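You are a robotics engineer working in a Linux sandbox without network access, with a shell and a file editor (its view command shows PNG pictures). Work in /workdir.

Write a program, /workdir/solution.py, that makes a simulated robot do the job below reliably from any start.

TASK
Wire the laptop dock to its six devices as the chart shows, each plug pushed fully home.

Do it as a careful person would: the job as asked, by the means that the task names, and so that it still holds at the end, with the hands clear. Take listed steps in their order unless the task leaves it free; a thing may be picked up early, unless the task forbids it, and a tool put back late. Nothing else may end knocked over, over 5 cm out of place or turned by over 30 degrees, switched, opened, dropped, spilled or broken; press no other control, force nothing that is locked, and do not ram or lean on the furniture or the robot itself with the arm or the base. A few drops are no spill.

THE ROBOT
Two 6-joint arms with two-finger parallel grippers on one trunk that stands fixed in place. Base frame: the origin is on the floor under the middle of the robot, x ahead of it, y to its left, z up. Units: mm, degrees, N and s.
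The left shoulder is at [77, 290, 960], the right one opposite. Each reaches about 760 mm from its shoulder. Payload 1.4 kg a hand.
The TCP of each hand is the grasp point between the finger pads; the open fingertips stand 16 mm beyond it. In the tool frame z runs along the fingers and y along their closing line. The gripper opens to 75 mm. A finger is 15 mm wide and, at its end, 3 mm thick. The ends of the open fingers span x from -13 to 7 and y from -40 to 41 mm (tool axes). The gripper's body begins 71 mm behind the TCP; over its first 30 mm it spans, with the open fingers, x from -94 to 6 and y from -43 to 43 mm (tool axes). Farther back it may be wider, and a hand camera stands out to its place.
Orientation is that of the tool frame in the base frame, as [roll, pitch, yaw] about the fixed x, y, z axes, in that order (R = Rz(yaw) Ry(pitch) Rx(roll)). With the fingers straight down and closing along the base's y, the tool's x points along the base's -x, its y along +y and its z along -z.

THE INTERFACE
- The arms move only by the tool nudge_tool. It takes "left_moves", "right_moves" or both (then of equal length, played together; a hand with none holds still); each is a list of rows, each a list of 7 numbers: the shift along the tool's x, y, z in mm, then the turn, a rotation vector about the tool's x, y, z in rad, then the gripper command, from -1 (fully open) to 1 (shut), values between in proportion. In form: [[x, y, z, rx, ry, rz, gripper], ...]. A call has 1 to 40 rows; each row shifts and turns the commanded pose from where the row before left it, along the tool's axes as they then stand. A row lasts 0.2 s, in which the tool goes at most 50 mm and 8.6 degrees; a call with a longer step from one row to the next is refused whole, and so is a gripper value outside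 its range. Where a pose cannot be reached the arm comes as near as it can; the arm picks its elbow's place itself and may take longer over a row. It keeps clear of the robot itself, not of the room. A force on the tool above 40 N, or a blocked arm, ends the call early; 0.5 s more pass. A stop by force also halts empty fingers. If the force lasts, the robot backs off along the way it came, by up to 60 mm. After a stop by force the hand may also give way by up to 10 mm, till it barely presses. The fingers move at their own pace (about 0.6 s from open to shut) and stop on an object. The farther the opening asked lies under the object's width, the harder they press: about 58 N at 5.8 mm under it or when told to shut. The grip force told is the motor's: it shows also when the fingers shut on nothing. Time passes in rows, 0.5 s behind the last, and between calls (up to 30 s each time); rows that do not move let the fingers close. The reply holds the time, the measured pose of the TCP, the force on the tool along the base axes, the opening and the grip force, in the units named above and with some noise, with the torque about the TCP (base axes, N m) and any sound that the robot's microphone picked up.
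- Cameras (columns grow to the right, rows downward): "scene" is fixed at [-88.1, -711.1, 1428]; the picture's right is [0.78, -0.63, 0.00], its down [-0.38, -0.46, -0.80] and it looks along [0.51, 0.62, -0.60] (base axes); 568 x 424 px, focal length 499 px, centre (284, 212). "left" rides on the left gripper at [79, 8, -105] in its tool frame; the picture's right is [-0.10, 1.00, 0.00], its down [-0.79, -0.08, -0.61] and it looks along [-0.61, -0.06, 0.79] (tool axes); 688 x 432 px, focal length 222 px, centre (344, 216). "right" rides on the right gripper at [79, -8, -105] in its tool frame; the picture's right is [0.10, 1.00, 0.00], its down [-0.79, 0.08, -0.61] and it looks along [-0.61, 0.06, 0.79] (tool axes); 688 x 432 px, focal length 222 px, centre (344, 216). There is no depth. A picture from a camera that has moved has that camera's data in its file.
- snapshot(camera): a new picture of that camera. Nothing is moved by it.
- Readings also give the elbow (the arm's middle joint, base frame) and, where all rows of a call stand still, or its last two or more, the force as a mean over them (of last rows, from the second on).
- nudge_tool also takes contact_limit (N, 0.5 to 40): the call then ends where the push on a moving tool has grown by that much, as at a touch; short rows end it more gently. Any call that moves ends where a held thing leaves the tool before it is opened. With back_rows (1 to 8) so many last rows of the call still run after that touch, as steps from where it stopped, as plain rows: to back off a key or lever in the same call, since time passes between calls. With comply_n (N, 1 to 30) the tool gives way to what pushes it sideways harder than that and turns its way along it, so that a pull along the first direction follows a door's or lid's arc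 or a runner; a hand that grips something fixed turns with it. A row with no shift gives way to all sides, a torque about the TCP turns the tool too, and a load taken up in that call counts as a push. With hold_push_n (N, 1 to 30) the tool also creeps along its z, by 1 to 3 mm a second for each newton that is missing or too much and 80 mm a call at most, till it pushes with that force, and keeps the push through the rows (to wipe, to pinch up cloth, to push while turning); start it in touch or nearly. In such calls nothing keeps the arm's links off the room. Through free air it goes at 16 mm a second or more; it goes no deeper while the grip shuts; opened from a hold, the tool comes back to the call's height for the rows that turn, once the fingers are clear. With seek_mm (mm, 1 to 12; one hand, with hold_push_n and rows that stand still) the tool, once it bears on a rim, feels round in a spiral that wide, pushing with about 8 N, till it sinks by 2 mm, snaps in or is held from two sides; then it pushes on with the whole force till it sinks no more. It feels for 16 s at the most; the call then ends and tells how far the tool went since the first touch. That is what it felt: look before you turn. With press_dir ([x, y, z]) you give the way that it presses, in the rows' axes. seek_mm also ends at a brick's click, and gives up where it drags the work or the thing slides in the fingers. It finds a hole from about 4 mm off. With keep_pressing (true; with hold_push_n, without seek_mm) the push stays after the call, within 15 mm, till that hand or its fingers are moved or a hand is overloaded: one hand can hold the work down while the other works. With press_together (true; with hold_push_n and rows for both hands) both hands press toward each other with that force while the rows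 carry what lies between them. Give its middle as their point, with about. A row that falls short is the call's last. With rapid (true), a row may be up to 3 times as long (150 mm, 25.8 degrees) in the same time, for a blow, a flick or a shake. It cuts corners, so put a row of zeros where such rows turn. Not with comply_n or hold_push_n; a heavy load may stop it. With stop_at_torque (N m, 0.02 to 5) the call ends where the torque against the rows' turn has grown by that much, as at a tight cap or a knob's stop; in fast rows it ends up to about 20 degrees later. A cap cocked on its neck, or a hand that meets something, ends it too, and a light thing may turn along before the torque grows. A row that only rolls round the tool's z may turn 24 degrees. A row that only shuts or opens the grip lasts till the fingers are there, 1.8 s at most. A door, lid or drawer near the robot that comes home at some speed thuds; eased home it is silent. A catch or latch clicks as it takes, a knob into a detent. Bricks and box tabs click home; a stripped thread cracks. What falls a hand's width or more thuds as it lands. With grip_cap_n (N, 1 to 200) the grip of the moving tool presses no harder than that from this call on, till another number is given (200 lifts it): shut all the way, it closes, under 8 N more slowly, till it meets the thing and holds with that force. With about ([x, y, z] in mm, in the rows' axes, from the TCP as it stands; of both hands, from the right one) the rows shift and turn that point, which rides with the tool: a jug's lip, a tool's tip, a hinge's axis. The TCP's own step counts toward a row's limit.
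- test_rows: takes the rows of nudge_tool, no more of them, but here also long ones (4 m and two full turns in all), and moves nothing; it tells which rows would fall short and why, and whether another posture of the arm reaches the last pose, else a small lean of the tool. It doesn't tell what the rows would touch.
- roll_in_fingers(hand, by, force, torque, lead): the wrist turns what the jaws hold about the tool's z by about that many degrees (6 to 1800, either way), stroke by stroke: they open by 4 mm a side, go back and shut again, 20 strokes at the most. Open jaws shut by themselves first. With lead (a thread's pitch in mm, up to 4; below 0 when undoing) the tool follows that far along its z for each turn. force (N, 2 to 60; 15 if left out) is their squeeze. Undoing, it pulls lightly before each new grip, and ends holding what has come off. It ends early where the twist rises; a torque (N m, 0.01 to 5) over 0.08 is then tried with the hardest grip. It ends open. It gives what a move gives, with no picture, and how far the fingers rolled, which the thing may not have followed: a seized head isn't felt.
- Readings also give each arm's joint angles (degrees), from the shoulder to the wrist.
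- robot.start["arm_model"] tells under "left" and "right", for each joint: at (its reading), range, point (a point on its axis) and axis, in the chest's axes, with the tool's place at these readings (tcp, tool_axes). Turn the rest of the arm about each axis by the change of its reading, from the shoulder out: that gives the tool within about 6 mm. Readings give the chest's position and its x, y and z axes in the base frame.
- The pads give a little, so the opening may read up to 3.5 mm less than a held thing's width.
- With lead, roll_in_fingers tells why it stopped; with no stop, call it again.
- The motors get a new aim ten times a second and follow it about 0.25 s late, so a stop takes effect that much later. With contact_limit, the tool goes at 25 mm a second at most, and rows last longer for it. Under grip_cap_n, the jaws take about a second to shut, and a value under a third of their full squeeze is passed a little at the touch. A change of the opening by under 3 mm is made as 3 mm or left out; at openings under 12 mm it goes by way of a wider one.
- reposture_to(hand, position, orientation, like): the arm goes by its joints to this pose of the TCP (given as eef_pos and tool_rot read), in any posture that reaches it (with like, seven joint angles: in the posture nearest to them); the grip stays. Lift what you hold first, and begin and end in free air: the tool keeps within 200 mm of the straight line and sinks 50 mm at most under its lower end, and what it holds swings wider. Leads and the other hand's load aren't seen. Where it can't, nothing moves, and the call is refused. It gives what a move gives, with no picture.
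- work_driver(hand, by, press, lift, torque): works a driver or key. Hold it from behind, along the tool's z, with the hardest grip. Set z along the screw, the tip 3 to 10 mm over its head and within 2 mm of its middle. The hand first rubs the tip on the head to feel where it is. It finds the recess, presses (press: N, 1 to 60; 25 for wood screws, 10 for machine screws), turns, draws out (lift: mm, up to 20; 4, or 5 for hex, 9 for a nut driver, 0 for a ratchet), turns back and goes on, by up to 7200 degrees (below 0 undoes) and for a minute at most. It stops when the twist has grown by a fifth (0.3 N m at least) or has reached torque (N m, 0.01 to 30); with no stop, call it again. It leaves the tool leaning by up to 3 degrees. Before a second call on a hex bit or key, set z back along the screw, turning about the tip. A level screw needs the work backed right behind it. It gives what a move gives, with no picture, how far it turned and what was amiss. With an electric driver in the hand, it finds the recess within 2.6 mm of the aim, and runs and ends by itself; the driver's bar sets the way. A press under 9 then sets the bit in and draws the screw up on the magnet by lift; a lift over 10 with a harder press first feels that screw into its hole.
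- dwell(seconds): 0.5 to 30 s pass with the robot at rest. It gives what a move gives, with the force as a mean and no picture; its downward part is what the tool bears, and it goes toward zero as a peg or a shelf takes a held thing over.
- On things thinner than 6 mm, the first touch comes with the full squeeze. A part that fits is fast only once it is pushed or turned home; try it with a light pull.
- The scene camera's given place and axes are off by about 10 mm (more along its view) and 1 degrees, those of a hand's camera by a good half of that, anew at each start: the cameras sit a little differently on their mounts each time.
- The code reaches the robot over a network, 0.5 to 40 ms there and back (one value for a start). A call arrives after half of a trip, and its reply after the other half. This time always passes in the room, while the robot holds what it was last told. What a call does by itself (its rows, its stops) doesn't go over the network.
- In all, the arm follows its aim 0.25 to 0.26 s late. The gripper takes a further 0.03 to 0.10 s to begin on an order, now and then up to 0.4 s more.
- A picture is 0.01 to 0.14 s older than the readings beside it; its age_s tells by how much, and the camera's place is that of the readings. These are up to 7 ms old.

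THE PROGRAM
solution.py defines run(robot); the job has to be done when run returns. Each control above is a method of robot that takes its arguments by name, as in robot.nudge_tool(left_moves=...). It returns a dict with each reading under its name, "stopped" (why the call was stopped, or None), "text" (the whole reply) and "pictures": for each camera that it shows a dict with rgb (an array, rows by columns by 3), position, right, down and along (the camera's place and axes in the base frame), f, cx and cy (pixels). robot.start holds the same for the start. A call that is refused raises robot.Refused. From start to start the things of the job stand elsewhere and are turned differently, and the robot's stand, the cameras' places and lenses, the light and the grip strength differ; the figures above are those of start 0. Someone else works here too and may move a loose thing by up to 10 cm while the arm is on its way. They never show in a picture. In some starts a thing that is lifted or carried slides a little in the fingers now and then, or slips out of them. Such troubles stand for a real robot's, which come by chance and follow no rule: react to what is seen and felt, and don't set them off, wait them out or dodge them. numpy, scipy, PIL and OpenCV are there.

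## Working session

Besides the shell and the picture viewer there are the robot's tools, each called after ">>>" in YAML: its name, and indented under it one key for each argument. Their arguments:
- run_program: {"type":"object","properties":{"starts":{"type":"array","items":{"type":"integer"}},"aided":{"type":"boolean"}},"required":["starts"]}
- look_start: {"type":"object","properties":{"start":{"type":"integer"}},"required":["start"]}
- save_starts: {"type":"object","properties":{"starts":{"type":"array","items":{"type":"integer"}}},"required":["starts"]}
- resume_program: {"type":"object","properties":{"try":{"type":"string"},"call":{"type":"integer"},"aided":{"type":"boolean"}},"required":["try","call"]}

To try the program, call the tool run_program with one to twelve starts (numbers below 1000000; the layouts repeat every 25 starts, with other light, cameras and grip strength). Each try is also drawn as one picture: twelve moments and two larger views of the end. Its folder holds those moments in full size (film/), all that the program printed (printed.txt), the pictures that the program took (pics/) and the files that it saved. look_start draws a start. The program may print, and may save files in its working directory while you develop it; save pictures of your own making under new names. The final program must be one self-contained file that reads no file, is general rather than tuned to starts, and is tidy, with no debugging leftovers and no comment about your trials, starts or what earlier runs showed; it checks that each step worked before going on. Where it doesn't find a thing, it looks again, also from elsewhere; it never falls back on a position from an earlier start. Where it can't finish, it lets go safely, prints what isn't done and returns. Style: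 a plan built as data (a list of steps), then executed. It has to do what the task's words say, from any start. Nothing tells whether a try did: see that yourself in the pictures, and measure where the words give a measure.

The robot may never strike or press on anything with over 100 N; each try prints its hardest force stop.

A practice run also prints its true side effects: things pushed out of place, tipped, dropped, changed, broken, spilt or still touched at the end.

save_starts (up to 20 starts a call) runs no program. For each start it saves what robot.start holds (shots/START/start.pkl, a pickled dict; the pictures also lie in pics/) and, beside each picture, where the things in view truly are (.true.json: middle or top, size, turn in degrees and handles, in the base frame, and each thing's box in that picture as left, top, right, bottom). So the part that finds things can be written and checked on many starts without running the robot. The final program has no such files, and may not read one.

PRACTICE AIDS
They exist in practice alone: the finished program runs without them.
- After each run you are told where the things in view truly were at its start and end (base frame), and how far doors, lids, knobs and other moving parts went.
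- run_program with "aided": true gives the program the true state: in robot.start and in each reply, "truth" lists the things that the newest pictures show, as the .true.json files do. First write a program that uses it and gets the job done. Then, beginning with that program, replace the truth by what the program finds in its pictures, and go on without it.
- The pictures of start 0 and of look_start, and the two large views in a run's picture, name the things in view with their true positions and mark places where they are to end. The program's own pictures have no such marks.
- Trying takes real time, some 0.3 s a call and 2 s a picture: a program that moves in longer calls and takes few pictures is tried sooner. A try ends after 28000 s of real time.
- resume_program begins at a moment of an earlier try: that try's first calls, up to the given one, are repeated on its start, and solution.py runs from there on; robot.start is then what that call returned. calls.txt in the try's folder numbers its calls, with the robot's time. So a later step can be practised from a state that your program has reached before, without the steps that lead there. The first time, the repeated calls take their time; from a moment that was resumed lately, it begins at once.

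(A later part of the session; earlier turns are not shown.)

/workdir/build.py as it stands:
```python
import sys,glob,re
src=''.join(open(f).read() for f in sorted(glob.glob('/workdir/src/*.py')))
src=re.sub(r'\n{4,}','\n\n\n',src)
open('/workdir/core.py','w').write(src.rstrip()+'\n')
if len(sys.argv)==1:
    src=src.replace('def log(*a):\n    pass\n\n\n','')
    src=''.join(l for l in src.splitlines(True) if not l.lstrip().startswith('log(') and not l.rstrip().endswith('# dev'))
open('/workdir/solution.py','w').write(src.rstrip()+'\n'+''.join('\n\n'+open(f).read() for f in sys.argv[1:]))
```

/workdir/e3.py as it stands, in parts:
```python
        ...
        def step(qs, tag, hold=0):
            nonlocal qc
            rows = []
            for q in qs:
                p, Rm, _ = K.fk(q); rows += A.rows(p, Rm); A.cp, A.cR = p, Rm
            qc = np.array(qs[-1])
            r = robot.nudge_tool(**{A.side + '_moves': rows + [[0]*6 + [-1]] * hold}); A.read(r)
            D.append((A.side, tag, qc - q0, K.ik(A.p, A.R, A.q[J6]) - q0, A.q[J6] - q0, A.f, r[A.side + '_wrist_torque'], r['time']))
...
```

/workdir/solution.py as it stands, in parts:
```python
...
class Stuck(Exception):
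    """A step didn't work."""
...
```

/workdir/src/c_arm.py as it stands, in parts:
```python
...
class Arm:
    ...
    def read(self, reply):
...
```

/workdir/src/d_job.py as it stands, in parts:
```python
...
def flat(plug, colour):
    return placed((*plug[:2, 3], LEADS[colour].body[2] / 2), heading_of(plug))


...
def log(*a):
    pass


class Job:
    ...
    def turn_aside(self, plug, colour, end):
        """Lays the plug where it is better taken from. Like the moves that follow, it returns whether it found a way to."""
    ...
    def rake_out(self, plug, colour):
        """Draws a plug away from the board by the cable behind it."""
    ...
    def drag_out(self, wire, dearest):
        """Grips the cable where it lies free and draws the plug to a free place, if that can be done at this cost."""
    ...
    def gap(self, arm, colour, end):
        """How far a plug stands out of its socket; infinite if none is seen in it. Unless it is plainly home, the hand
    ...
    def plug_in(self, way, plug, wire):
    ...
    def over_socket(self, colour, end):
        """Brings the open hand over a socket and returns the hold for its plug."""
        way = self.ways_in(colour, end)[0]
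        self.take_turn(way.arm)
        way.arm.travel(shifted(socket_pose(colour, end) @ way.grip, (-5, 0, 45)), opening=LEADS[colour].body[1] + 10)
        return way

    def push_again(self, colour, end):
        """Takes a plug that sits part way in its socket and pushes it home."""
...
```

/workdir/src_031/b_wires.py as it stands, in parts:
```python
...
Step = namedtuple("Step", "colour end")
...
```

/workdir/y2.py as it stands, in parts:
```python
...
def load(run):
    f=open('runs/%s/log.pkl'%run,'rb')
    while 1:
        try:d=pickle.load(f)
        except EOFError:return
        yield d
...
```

```bash
cd /workdir && sed -n 1340,1700p solution.py; python3 -m pyflakes solution.py 2>&1 | head
```

```text
                    arm.hover(shifted(start, (-4, 0, 14)))
                    self.look(arm)
                    arm.move(shifted(start, (2, 0, 10)), shifted(start, (2, 0, -4)), speed=3, shake=True)
                    arm.move(shifted(start, (-70, 0, -3)), speed=6)
                    arm.move(shifted(start, (-62, 0, 45)), speed=15)
                    return True
        return False

    def drags(self, wire):
        """The ways to draw a plug along by its cable, each as its cost, the joint to be gripped and the pull."""
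        others, course, options = self.others(wire.colour), wire.course, []
        for joint in range(7, 28, 2):
            along = np.exp(1j * np.angle(course[joint + 1] - course[joint - 1]))
            pulls = along * np.outer(turn(np.arange(-100, 101, 25)), (40, 75, 115)).ravel()
            sweeps = np.linspace(0, pulls, 9, axis=1)[:, 1:]
            after = wire.led([joint - 1, joint + 1], sweeps[..., None] + course[[joint - 1, joint + 1]])
            room = min(other.gaps(course[joint - 2:joint + 3]).min() for other in others)
            shows = self.table.at(self.table.leads[wire.colour], course[joint - 1:joint + 2]).mean()
            ploughed = np.min([other.gaps(course[joint] + sweeps).min(1) for other in others], axis=0)
            stray = np.maximum(abs(after.course[:, :8].real + 120) - 78, 0).max(1) + np.maximum(-222 - after.course.real, 0).max(1)
            taut = abs(course[joint] + pulls - course[-4]) - LINK * (LINKS - joint - 9) if wire.tied[1] else 0
            costs = (sum(after.hindered_by(other) for other in others) + 0.3 * after.hinders(others) + stray / 25
                     + np.clip((12 - room) / 6, 0, 3) + 3 * (shows < 0.5) + 0.3 * np.clip(1 - ploughed / 10, 0, 1)
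                     + 0.5 * sum(abs(course[joint] - spot) < 25 for spot in self.missed_spots)
                     + np.maximum(taut, 0) / 5 + 0.012 * joint + 0.001 * abs(pulls))
            options += zip(costs, [joint] * len(costs), pulls)
        return sorted(options, key=lambda option: option[0])

    def drag_out(self, wire, dearest):
        """Grips the cable where it lies free and draws the plug to a free place, if that can be done at this cost."""
        for cost, joint, pull in takewhile(lambda option: option[0] < dearest, self.drags(wire)):
            at, along = wire.course[joint], wire.course[joint - 1] - wire.course[joint + 1]
            spot, pull = placed((at.real, at.imag, 0), np.angle(along, deg=True)), np.array([pull.real, pull.imag, 0])
            for way in (Way(arm, hand((-6.5 * np.cos(np.radians(h)), 0, 0), h)) for h in (0, 180) for arm in self.arms):
                stops = [shifted(spot, part * pull) for part in (0, 0.5, 1)]
                if all(way.serves(stop) and self.clearance(way, stop, 17) > 8 for stop in stops):
                    tool = self.take_cable(way, spot, wire.colour)
                    way.arm.move(shifted(tool, (0, 0, 5)), shifted(tool, 1.05 * pull + (0, 0, 5)), speed=6)
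                    self.let_go(way.arm, wire.colour)
                    return True
        return False

    def take_cable(self, way, spot, colour):
        """Grips a cable at about this spot and returns the tool's pose."""
        arm, sides, (at, along) = way.arm, np.arange(-12, 13), flat_place(spot)
        self.missed_spots.append(at)
        self.take_turn(arm)
        arm.travel(shifted(spot @ way.grip, (0, 0, 60)), opening=17)
        table = TableMap([self.look(arm)], self.home)
        shows = table.at(table.leads[colour], at + along * (1j * sides[:, None] + mesh(np.arange(-9, 10, 3), (-1, 1))))
        side = sides[np.argmax(shows.mean(1) - 0.02 * abs(sides))]
        tool = spot @ pose(at=(0, side, 0)) @ way.grip
        arm.hover(shifted(tool, (0, 0, 18)))
        arm.move(shifted(tool, (0, 0, -6)), speed=4, shake=True)
        arm.open_to(0)
        if not 0.8 < arm.opening < 4.5:
            self.let_go(arm, colour)
            raise Stuck("the fingers didn't close on the %s cable alone" % colour)
        self.missed_spots.pop()
        return tool

    # -- plugging in

    def seen_in_hand(self, arm, held, colour):
        """The plug's pose in the fingers, corrected by its outline in a new picture."""
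        self.check_hold(arm, colour)
        view, seen = self.look(arm), inv(arm.mount) @ held
        for cov in (spread(1.5, 0.8, 2.5, 1, 2, 1), spread(3, 1.5, 5, 1, 6, 1)):
            fit = view.fit_plug(seen, colour, cov, rear=colour == "black")
            if fit.share > 0.4:
                return held @ twist(fit.twist)
        return held

    @staticmethod
    def lean(arm, held, at, forces, shake=False):
        """Pushes the plug straight on at this place with these forces, one a row. Returns where it then is."""
        arm.press(arm.solve(pose(at=at) @ inv(held), arm.q), PUSH, at, forces, shake)
        return (arm.tool @ held)[:3, 3]

    def offer(self, arm, held, colour, socket, spot, steer):
        """Sets the nose lightly against the socket and steers it to a spot there. Returns where its tip then is."""
        nose, shallowest = LEADS[colour].nose, np.inf
        for _ in range(6):
            arm.move(shifted(socket, steer + (-nose, *spot)) @ inv(held), speed=1.5, shake=True)
            tip = carry(arm.tool @ held, (nose, 0, 0)) - socket[:3, 3]
            if tip[0] < -5:
                steer[0] = min(steer[0] + 4, 14)
                continue
            if norm((tip[1:] - spot) / (0.7, 0.9)) < 1 or tip[0] > shallowest + 1.5:
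                break
            shallowest = min(shallowest, tip[0])
            steer[:] = tip[0] + 4, *(steer[1:] - np.clip(tip[1:] - spot, -2.5, 2.5))
        if (abs(tip) > (8, 6, 7)).any():
            raise Stuck("something keeps the %s plug off its socket" % colour)
        return tip

    def enter(self, arm, held, colour, socket):
        """Tries the likeliest spots till the nose sticks in the hole. Returns the plug's pose in the fingers."""
        chances, steer = np.exp(-norm(SPOTS / (1.0, 1.5), axis=1) ** 2 / 2), np.array([6.0, 0, 0])
        for count in range(8):
            tip = self.offer(arm, held, colour, socket, SPOTS[chances.argmax()], steer)
            self.check_hold(arm, colour)
            touch = (arm.tool @ held)[:3, 3]
            pushed = self.lean(arm, held, touch + (3, 0, 0), (4, 8, 11, 13, 13, 13, 9, 5, 2))
            if "snap" in " ".join(arm.sounds) or pushed[0] > touch[0] + 4 and norm(pushed[1:] - touch[1:]) < 3:
                return held
            if self.lean(arm, held, pushed, (0, -1, -1.3, -1.3, -1.3, -1.3), shake=True)[0] > pushed[0] - 2:
                return held
            if count == 0:
                ray = held[:3, 3] - arm.mount[:3, 3]
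                held, steer[0] = shifted(held, -tip[0] * ray / (ray @ held[:3, 0])), 4
            held = self.seen_in_hand(arm, held, colour)
            chances *= 1 - (0.85 if count else 0.4) * np.exp(-norm(SPOTS - tip[1:], axis=1) ** 2 / 1.5)
        raise Stuck("the %s plug doesn't find its hole" % colour)

    def push_home(self, arm, held, colour, end, forces):
        """Pushes a little harder each time till the plug snaps home, lets go and looks."""
        entry = at = (arm.tool @ held)[:3, 3]
        snapped = arm.heard("snap")
        for force in forces:
            if snapped:
                break
            if norm(at[1:] - entry[1:]) > 3.2 or abs(at[2] - SOCKET_Z) > 5:
                raise Stuck("the %s plug slides off the %s's socket" % (colour, end))
            at = self.lean(arm, held, np.r_[at[0] + 2, entry[1:]], (5, 10, 14, force, force, 14, 9, 4, 1))
            snapped = arm.heard("snap")
        self.lean(arm, held, at, (0.5,))
        self.let_go(arm, colour)
        gap = self.gap(arm, colour, end)
        if gap < (3 if snapped else 1.5 if forces == PUSHES else 0.5):
            return self.home.add(Step(colour, end))
        if gap < np.inf:
            self.ajar.add(Step(colour, end))
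        raise Stuck("the %s plug didn't snap into the %s" % (colour, end))

    def gap(self, arm, colour, end):
        """How far a plug stands out of its socket; infinite if none is seen in it. Unless it is plainly home, the hand
        looks from two more places."""
        socket, tool, gaps = socket_pose(colour, end), arm.tool, []
        for aside in (0, 14, -14):
            if aside:
                arm.move(shifted(tool, (-8, aside, 5)))
            view = self.look(arm, (colour, end))
            fit = view.fit_plug(inv(view.camera) @ socket, colour, spread(4, 0.5, 0.4, 1, 1, 1))
            gaps.append(-fit.twist[0] if fit.share > 0.42 and -fit.twist[0] < LEADS[colour].nose else np.inf)
            if view.located and gaps[0] < 0.8:
                break
        return np.median(gaps)

    def plug_in(self, way, plug, wire):
        arm, colour, end = way.arm, wire.colour, wire.ends[0]
        socket = socket_pose(colour, end)
        _, (x, y, heading) = wire.plugged(self.others(colour), lambda stop: way.serves(placed((*stop[:2], 20), stop[2])))
        held = self.take(way, plug, colour)
        drawn, raised = self.lift(arm, held, colour, 50)
        arm.move(drawn, speed=8)
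        arm.move(raised, shifted(raised, (min(0, -60 - (raised @ held)[0, 3]), 0, 0)),
                 placed((min(x, -60), y, 54), heading) @ inv(held), shifted(socket, (-65, 0, 25)) @ inv(held), speed=22)
        self.check_hold(arm, colour)
        arm.hover(shifted(socket, (-LEADS[colour].nose - 7, 0, 0)) @ inv(held), speed=12, within=3.5)
        arm.heard("snap")
        self.push_home(arm, self.enter(arm, self.seen_in_hand(arm, held, colour), colour, socket), colour, end, PUSHES[:2])

    def over_socket(self, colour, end):
        """Brings the open hand over a socket and returns the hold for its plug."""
        way = self.ways_in(colour, end)[0]
        self.take_turn(way.arm)
        way.arm.travel(shifted(socket_pose(colour, end) @ way.grip, (-5, 0, 45)), opening=LEADS[colour].body[1] + 10)
        return way

    def push_again(self, colour, end):
        """Takes a plug that sits part way in its socket and pushes it home."""
        self.ajar.discard((colour, end))
        arm, grip = self.over_socket(colour, end)
        gap = self.gap(arm, colour, end)
        if gap == np.inf:
            raise Stuck("the %s plug has left the %s" % (colour, end))
        plug = shifted(socket_pose(colour, end), (-gap, 0, 0))
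        arm.hover(shifted(plug @ grip, (0, 0, 16)))
        self.look(arm)
        arm.move(plug @ grip, speed=4, shake=True)
        arm.open_to(0)
        self.check_hold(arm, colour)
        self.load = arm, inv(arm.tool) @ plug
        self.push_home(*self.load, colour, end, PUSHES)

    def inspect(self):
        """Looks at every plug that counts as home."""
        for colour, end in sorted(self.home, key=lambda step: socket_y(*step)):
            gap = self.gap(self.over_socket(colour, end).arm, colour, end)
            if gap > 1.5:
                self.home.remove((colour, end))
            if 1.5 < gap < np.inf:
                self.ajar.add(Step(colour, end))

    def do(self, step):
        """Takes a plug home, or else a part of the way: it frees it, or lays it where it is better taken from."""
        if step in self.ajar:
            return self.push_again(*step)
        (score, plug), wire = self.loose[step], self.wires[step.colour].starting_at(step.end)
        if abs(wire.course[0] - wire.socket) < 35 and abs(heading_of(plug)) < 35:
            if self.gap(self.over_socket(*step).arm, *step) < np.inf:
                return self.push_again(*step)
        way = next((way for way in self.ways_in(*step) if self.can_take(way, plug, step.colour)), None)
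        hindrance = max(wire.hindered_by(other) for other in self.others(step.colour))
        if step in self.on_edge and step not in self.snagged:
            if wire.tied[1] and self.straighten(plug, wire) or self.drag_out(wire, 6.0):
                return self.on_edge.discard(step)
        if step in self.snagged or (hindrance > 0.5 or score < CLEAR) and self.tries[step] % 3:
            if self.drag_out(wire, 2.0):
                return self.snagged.discard(step)
        if way:
            return self.plug_in(way, plug, wire)
        if not (self.turn_aside(plug, *step) or self.drag_out(wire, 1.2) or self.rake_out(plug, step.colour)
                or self.drag_out(wire, 6.0)):
            raise Stuck("no good hold on the %s plug was found" % step.colour)
        return None

    def recover(self, colour, end):
        """Lays down what a hand still holds, lifts the hands off the table and lets any cable drop from them."""
        if self.load:
            arm, held = self.load
            with suppress(Stuck):
                self.check_hold(arm, colour)
                x, _, z = (arm.tool @ held)[:3, 3]
                arm.move(shifted(arm.tool, (min(0, -30 - x), 0, 0)), shifted(arm.tool, (min(0, -70 - x), 0, 45 - z)), speed=10)
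                self.lay_down(arm, held, colour, self.resting_place(Way(arm, inv(held)), arm.tool @ held, colour, end)[0])
            if self.load:
                with suppress(Stuck):
                    self.let_go(arm, colour)
        for arm in self.arms:
            arm.rise()
            if 60 < arm.tool[2, 3] < 150:
                arm.open_to(60)

    # -- the plan

    def missing(self):
        """The steps that aren't done, the dock's from the outside in and then the devices' from the inside out."""
        steps = [Step(colour, end) for colour in LEADS for end in ends_of(colour) if (colour, end) not in self.home]
        return sorted(steps, key=lambda step: abs(socket_y(*step)) * (-1 if step.end == "dock" else 1))

    def plan(self):
        """The steps that are still to be tried, in the best order for the leads as they lie now. Where the first one's
        plug isn't clear to see, it looks from more places."""
        steps = [step for step in self.missing() if self.tries[step] < MOST_TRIES]
        if not steps or self.ajar.intersection(steps):
            return sorted(steps, key=lambda step: step not in self.ajar)
        views = []
        for places in SURVEYS:
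            views += self.survey(places)
            self.map_leads(views)
            steps = best_order(steps, self.wires, {step: 0.1 * (self.tries[step] // 5) for step in steps})
            if self.loose[steps[0]][0] > CLEAR:
                break
        return steps

    def execute(self, plan):
        """Works through the plan. As each move shifts other leads, too, the rest of it is put in order anew after each."""
        while plan:
            step = plan[0]
            self.tries[step] += 1
            try:
                self.do(step)
            except Stuck as trouble:
                self.troubles[step] = trouble
                if isinstance(trouble, OnEdge):
                    self.on_edge.add(step)
                    self.snagged.discard(step)
                elif not self.load and step not in self.ajar:
                    self.snagged ^= {step}  # where the plug wasn't got, try its cable, and the other way round
                self.recover(*step)
            if any([arm.heard("pop") for arm in self.arms]) or len(plan) == 1 and step in self.home:
                self.inspect()
            plan = self.plan()


def run(robot):
    job = Job(robot)
    try:
        for arm in job.arms:
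            job.get_bearings(arm)
    except Stuck as trouble:
        print("Nothing is done: %s." % trouble)
        return
    for _ in range(4):
        with suppress(Stuck):
            job.execute(job.plan())
    for arm in job.arms:
        with suppress(Stuck):
            job.park(arm)
    for step in job.missing():
        print("Not done: the %s lead isn't home in the %s (%s)." % (*step, job.troubles.get(step, "its plug wasn't reached")))
python3.13: No module named pyflakes
```

```bash
cd /workdir && python3 - <<'E'
import re
p='src/b_wires.py'; s=open(p).read(); print(repr(s[-120:]))
p='src/c_arm.py'; s=open(p).read(); print(repr(s[:160]))
E
grep -n "cost, joint, pull" -A12 src/d_job.py | head -30; grep -n "# dev\|log(" src/*.py | wc -l; awk 'length>130' solution.py | wc -l; awk 'length>120' solution.py | wc -l; ls shots | head -40; ls runs/040_start69
```

```text
' order))\n        return min(options, default=(0, []))\n\n    return best_from(tuple((colour, ()) for colour in wires))[1]\n'
'# ---------------------------------------------------------------------------------------------- the arms\n\nJOINTS = [0, 1, 3, 4, 5, 6]\nFRICTION = np.array([0.25'
356:        for cost, joint, pull in takewhile(lambda option: option[0] < dearest, self.drags(wire)):
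357-            at, along = wire.course[joint], wire.course[joint - 1] - wire.course[joint + 1]
358-            spot, pull = placed((at.real, at.imag, 0), np.angle(along, deg=True)), np.array([pull.real, pull.imag, 0])
359-            for way in (Way(arm, hand((-6.5 * np.cos(np.radians(h)), 0, 0), h)) for h in (0, 180) for arm in self.arms):
360-                stops = [shifted(spot, part * pull) for part in (0, 0.5, 1)]
361-                if all(way.serves(stop) and self.clearance(way, stop, 17) > 8 for stop in stops):
362-                    log("drag", spot, pull, cost)
363-                    tool = self.take_cable(way, spot, wire.colour)
364-                    way.arm.move(shifted(tool, (0, 0, 5)), shifted(tool, 1.05 * pull + (0, 0, 5)), speed=6)
365-                    self.let_go(way.arm, wire.colour)
366-                    return True
367-        return False
368-
26
4
33
0
1
10
11
12
13
14
15
16
17
18
19
2
20
21
22
23
24
3
4
5
6
7
8
9
calls.txt
film
film.png
log.pkl
log.txt
pics
printed.txt
solution.py
state_113.pkl
state_161.pkl
state_190.pkl
state_231.pkl
state_265.pkl
state_306.pkl
state_32.pkl
state_342.pkl
state_367.pkl
state_408.pkl
state_449.pkl
state_474.pkl
state_510.pkl
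state_533.pkl
state_558.pkl
state_596.pkl
state_625.pkl
state_667.pkl
state_696.pkl
state_73.pkl
state_733.pkl
state_756.pkl
state_781.pkl
state_801.pkl
state_826.pkl
```

View /workdir/start0/pics/000_scene.png

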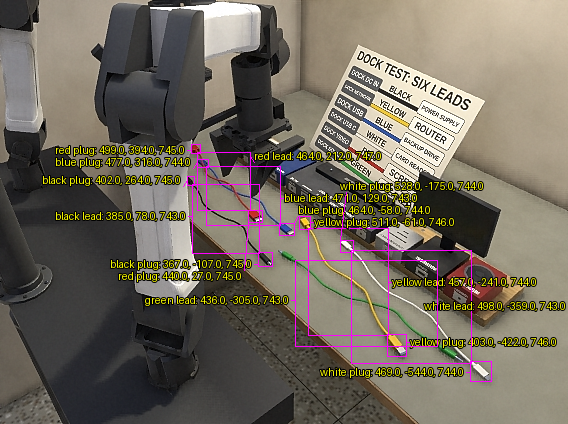

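```bash
cd /workdir && python3 - <<'E'
import pickle,numpy as np,cv2
ims=[]
for s in range(25):
    st=pickle.load(open(f'shots/{s}/start.pkl','rb'))
    im=np.asarray(st['pictures']['scene']['rgb'])[10:250,280:540]
    ims.append(cv2.resize(im,None,fx=1.3,fy=1.3,interpolation=cv2.INTER_CUBIC))
m=np.vstack([np.hstack(ims[i*5:i*5+5]) for i in range(5)])
cv2.imwrite('v/charts.png',m[...,::-1]); print(m.shape)
E
cp -r src src_040
python3 - <<'E'
def sub(p,a,b):
    s=open(p).read(); assert s.count(a)==1,(p,a,s.count(a)); open(p,'w').write(s.replace(a,b))
J='/workdir/src/d_job.py'
sub('/workdir/src/b_wires.py',"for colour in wires))[1]\n","for colour in wires))[1]\n\n\n")
sub(J,'for cost, joint, pull in takewhile','for _, joint, pull in takewhile')
sub(J,'log("drag", spot, pull, cost)','log("drag", spot, pull, _)')
sub(J,"            return self.home.add(Step(colour, end))\n","            self.home.add(Step(colour, end))\n            return\n")
E
grep -n "def do" -A28 src/d_job.py; grep -n "miss\b" src/d_job.py
```

```text
(1560, 1690, 3)
530:    def do(self, step):
531-        """Takes a plug home, or else a part of the way: it frees it, or lays it where it is better taken from."""
532-        if step in self.ajar:
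533-            return self.push_again(*step)
534-        (score, plug), wire = self.loose[step], self.wires[step.colour].starting_at(step.end)
535-        if abs(wire.course[0] - wire.socket) < 35 and abs(heading_of(plug)) < 35:
536-            if self.gap(self.over_socket(*step).arm, *step) < np.inf:
537-                return self.push_again(*step)
538-        way = next((way for way in self.ways_in(*step) if self.can_take(way, plug, step.colour)), None)
539-        hindrance = max(wire.hindered_by(other) for other in self.others(step.colour))
540-        log("connect", *step, plug, way, score, float(hindrance))
541-        if step in self.on_edge and step not in self.snagged:
542-            if wire.tied[1] and self.straighten(plug, wire) or self.drag_out(wire, 6.0):
543-                return self.on_edge.discard(step)
544-        if step in self.snagged or (hindrance > 0.5 or score < CLEAR) and self.tries[step] % 3:
545-            if self.drag_out(wire, 2.0):
546-                return self.snagged.discard(step)
547-        if way:
548-            return self.plug_in(way, plug, wire)
549-        if not (self.turn_aside(plug, *step) or self.drag_out(wire, 1.2) or self.rake_out(plug, step.colour)
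550-                or self.drag_out(wire, 6.0)):
551-            raise Stuck("no good hold on the %s plug was found" % step.colour)
552-        return None
553-
554-    def recover(self, colour, end):
555-        """Lays down what a hand still holds, lifts the hands off the table and lets any cable drop from them."""
556-        if self.load:
557-            arm, held = self.load
558-            with suppress(Stuck):
203:            miss = (inv(flat(plug, colour)) @ arm.tool)[:3, 3] - way.grip[:3, 3]
204:            log("down", miss, arm.force)
205:            if miss[2] < 3.3:
220:            if miss[2] < 6.5:
```

View /workdir/v/charts.png

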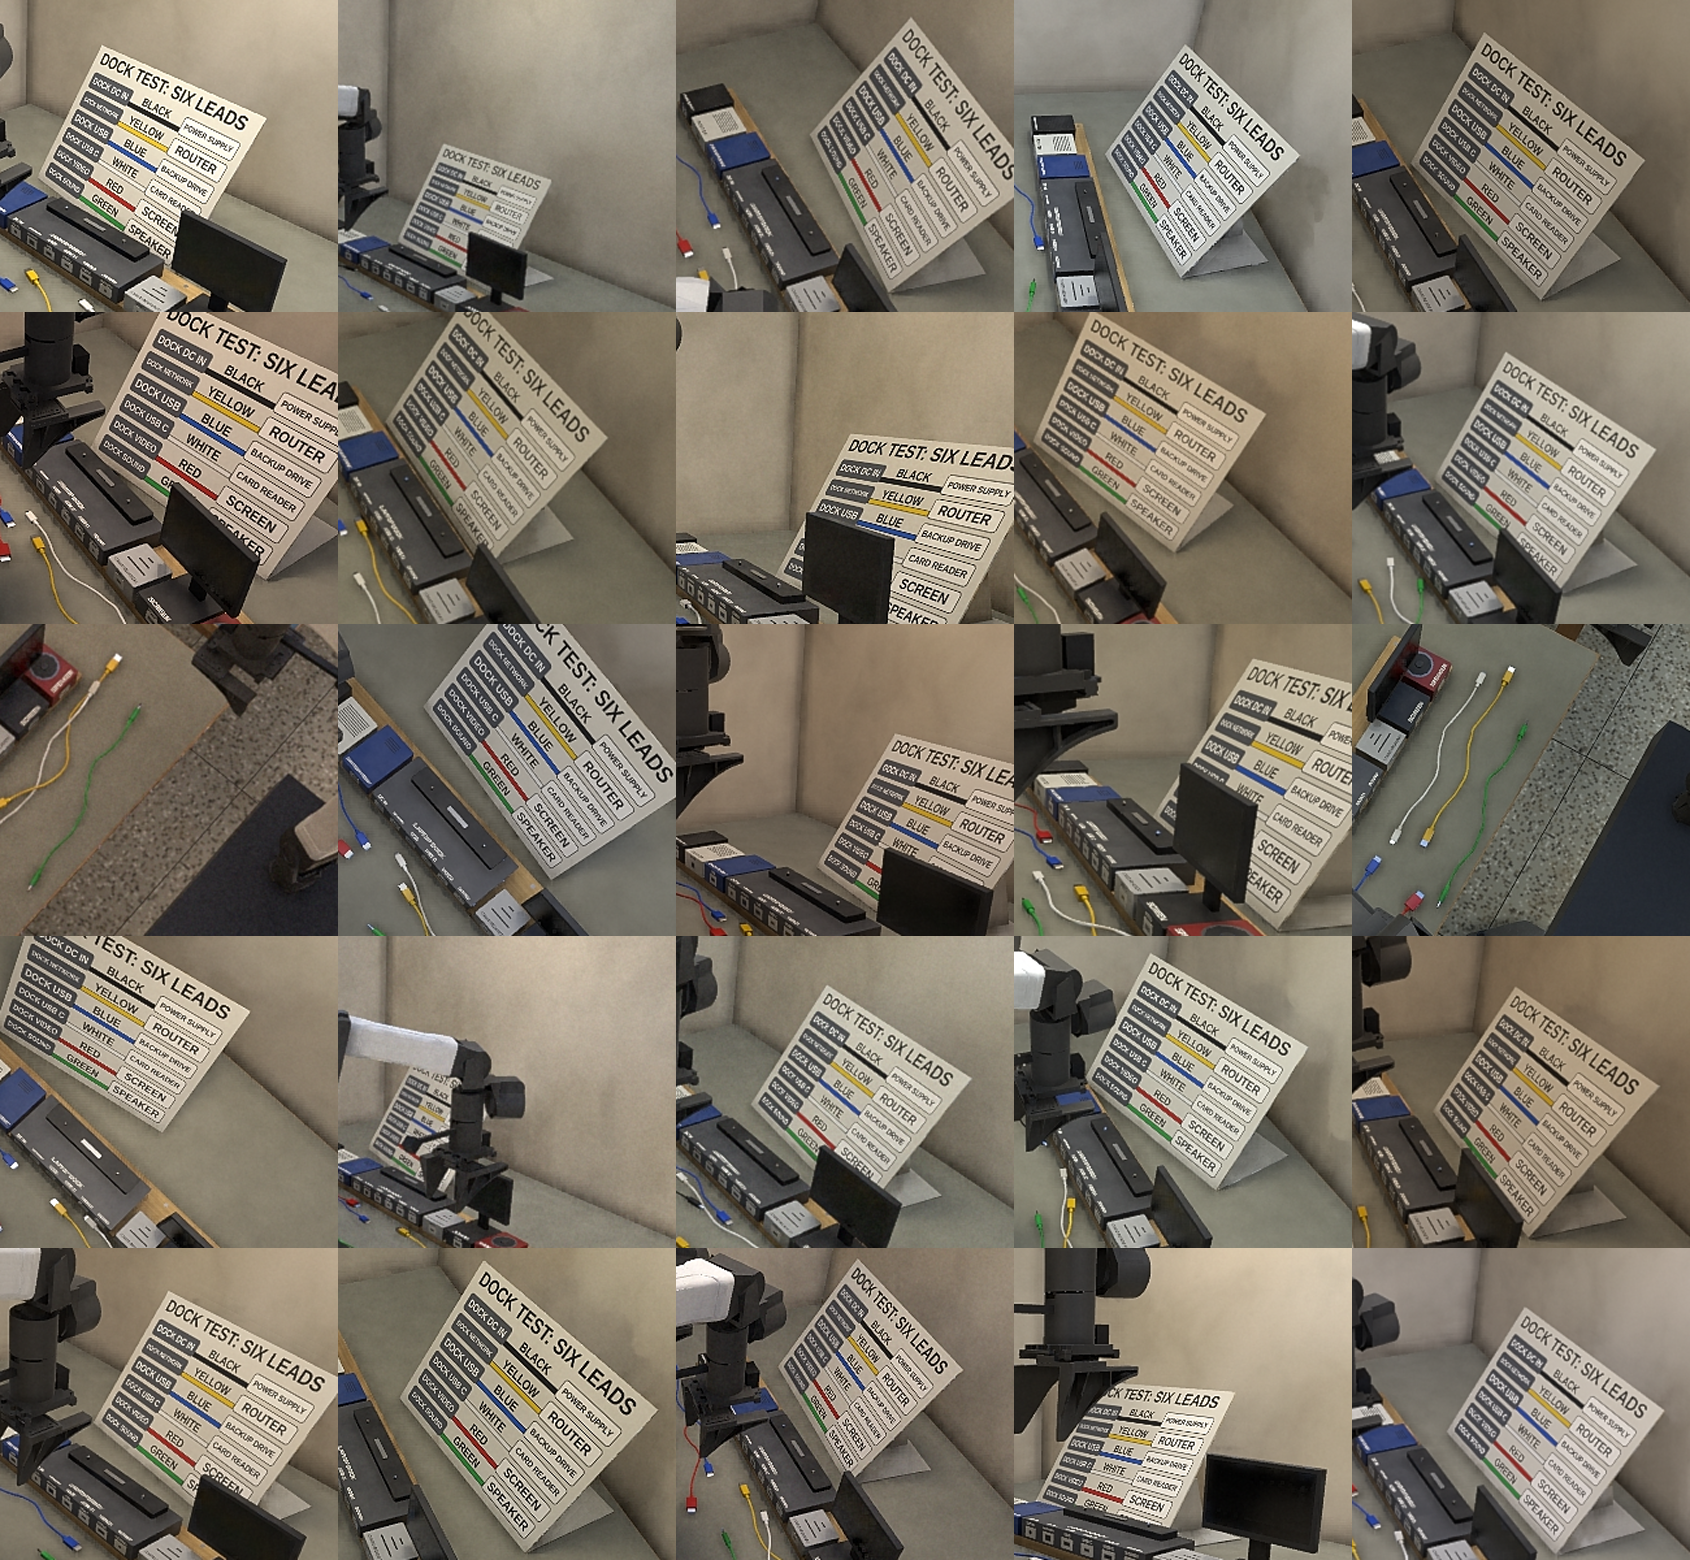

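```bash
cd /workdir && python3 - <<'E'
def sub(p,a,b):
    s=open(p).read(); assert s.count(a)==1,(p,a,s.count(a)); open(p,'w').write(s.replace(a,b))
J='/workdir/src/d_job.py'
sub(J,"""            miss = (inv(flat(plug, colour)) @ arm.tool)[:3, 3] - way.grip[:3, 3]
            log("down", miss, arm.force)
            if miss[2] < 3.3:""","""            too_high = (inv(flat(plug, colour)) @ arm.tool)[2, 3] - way.grip[2, 3]
            log("down", np.r_[0, 0, too_high], arm.force)
            if too_high < 3.3:""")
sub(J,"            if miss[2] < 6.5:","            if too_high < 6.5:")
sub(J,"""                return self.on_edge.discard(step)
""","""                self.on_edge.discard(step)
                return
""")
sub(J,"""                return self.snagged.discard(step)
        if way:
            return self.plug_in(way, plug, wire)
        if not (self.turn_aside(plug, *step) or self.drag_out(wire, 1.2) or self.rake_out(plug, step.colour)
                or self.drag_out(wire, 6.0)):
            raise Stuck("no good hold on the %s plug was found" % step.colour)
        return None
""","""                self.snagged.discard(step)
                return
        if way:
            self.plug_in(way, plug, wire)
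        elif not (self.turn_aside(plug, *step) or self.drag_out(wire, 1.2) or self.rake_out(plug, step.colour)
                  or self.drag_out(wire, 6.0)):
            raise Stuck("no good hold on the %s plug was found" % step.colour)
""")
sub(J,"""        if step in self.ajar:
            return self.push_again(*step)
""","""        if step in self.ajar:
            self.push_again(*step)
            return
""")
sub(J,"""            if self.gap(self.over_socket(*step).arm, *step) < np.inf:
                return self.push_again(*step)
""","""            if self.gap(self.over_socket(*step).arm, *step) < np.inf:
                self.push_again(*step)
                return
""")
E
python3 build.py && python3 - <<'E'
import ast,builtins,symtable,sys
src=open('/workdir/solution.py').read()
t=ast.parse(src)
sys.path.insert(0,'/workdir')
import importlib.util
spec=importlib.util.spec_from_file_location('sol','/workdir/solution.py'); m=importlib.util.module_from_spec(spec); spec.loader.exec_module(m)
def walk(tab):
    for s in tab.get_symbols():
        if s.is_global() and s.is_referenced() and not hasattr(m,s.get_name()) and not hasattr(builtins,s.get_name()): print('undefined',s.get_name(),tab.get_name())
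    for c in tab.get_children(): walk(c)
walk(symtable.symtable(src,'s','exec'))
loads={n.id for n in ast.walk(t) if isinstance(n,ast.Name) and isinstance(n.ctx,ast.Load)}|{n.attr for n in ast.walk(t) if isinstance(n,ast.Attribute) and isinstance(n.ctx,ast.Load)}
defs={n.name for n in ast.walk(t) if isinstance(n,(ast.FunctionDef,ast.ClassDef))}|{n.id for n in ast.walk(t) if isinstance(n,ast.Name) and isinstance(n.ctx,ast.Store)}|{n.attr for n in ast.walk(t) if isinstance(n,ast.Attribute) and isinstance(n.ctx,ast.Store)}
print('never read:',sorted(defs-loads))
stores={n.attr for n in ast.walk(t) if isinstance(n,ast.Attribute) and isinstance(n.ctx,ast.Store)}|{n.name for n in ast.walk(t) if isinstance(n,ast.FunctionDef)}
own={n.attr for n in ast.walk(t) if isinstance(n,ast.Attribute) and isinstance(n.value,ast.Name) and n.value.id in('self','arm','job','view')}
print('attrs not set:',sorted(own-stores))
for f in ast.walk(t):
    if isinstance(f,ast.FunctionDef):
        st={n.id for n in ast.walk(f) if isinstance(n,ast.Name) and isinstance(n.ctx,ast.Store)}|{a.arg for a in f.args.args}
        ld={n.id for n in ast.walk(f) if isinstance(n,ast.Name) and isinstance(n.ctx,ast.Load)}
        if st-ld-{'_','self'}: print(f.name,st-ld-{'_','self'})
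E
grep -n "log\b\|open(\|pickle\|truth\|dev\b" solution.py; wc -l solution.py
```

```text
undefined d top
never read: ['_', '__init__', 'run']
attrs not set: ['XS', 'YS', '_replace', 'arm', 'colour', 'course', 'ends', 'points', 'tangents', 'tied', 'under']
454:            total = total + self.tints(np.log(view.sample(pixels) + 8), free) * weight[..., None]
1638 solution.py
```

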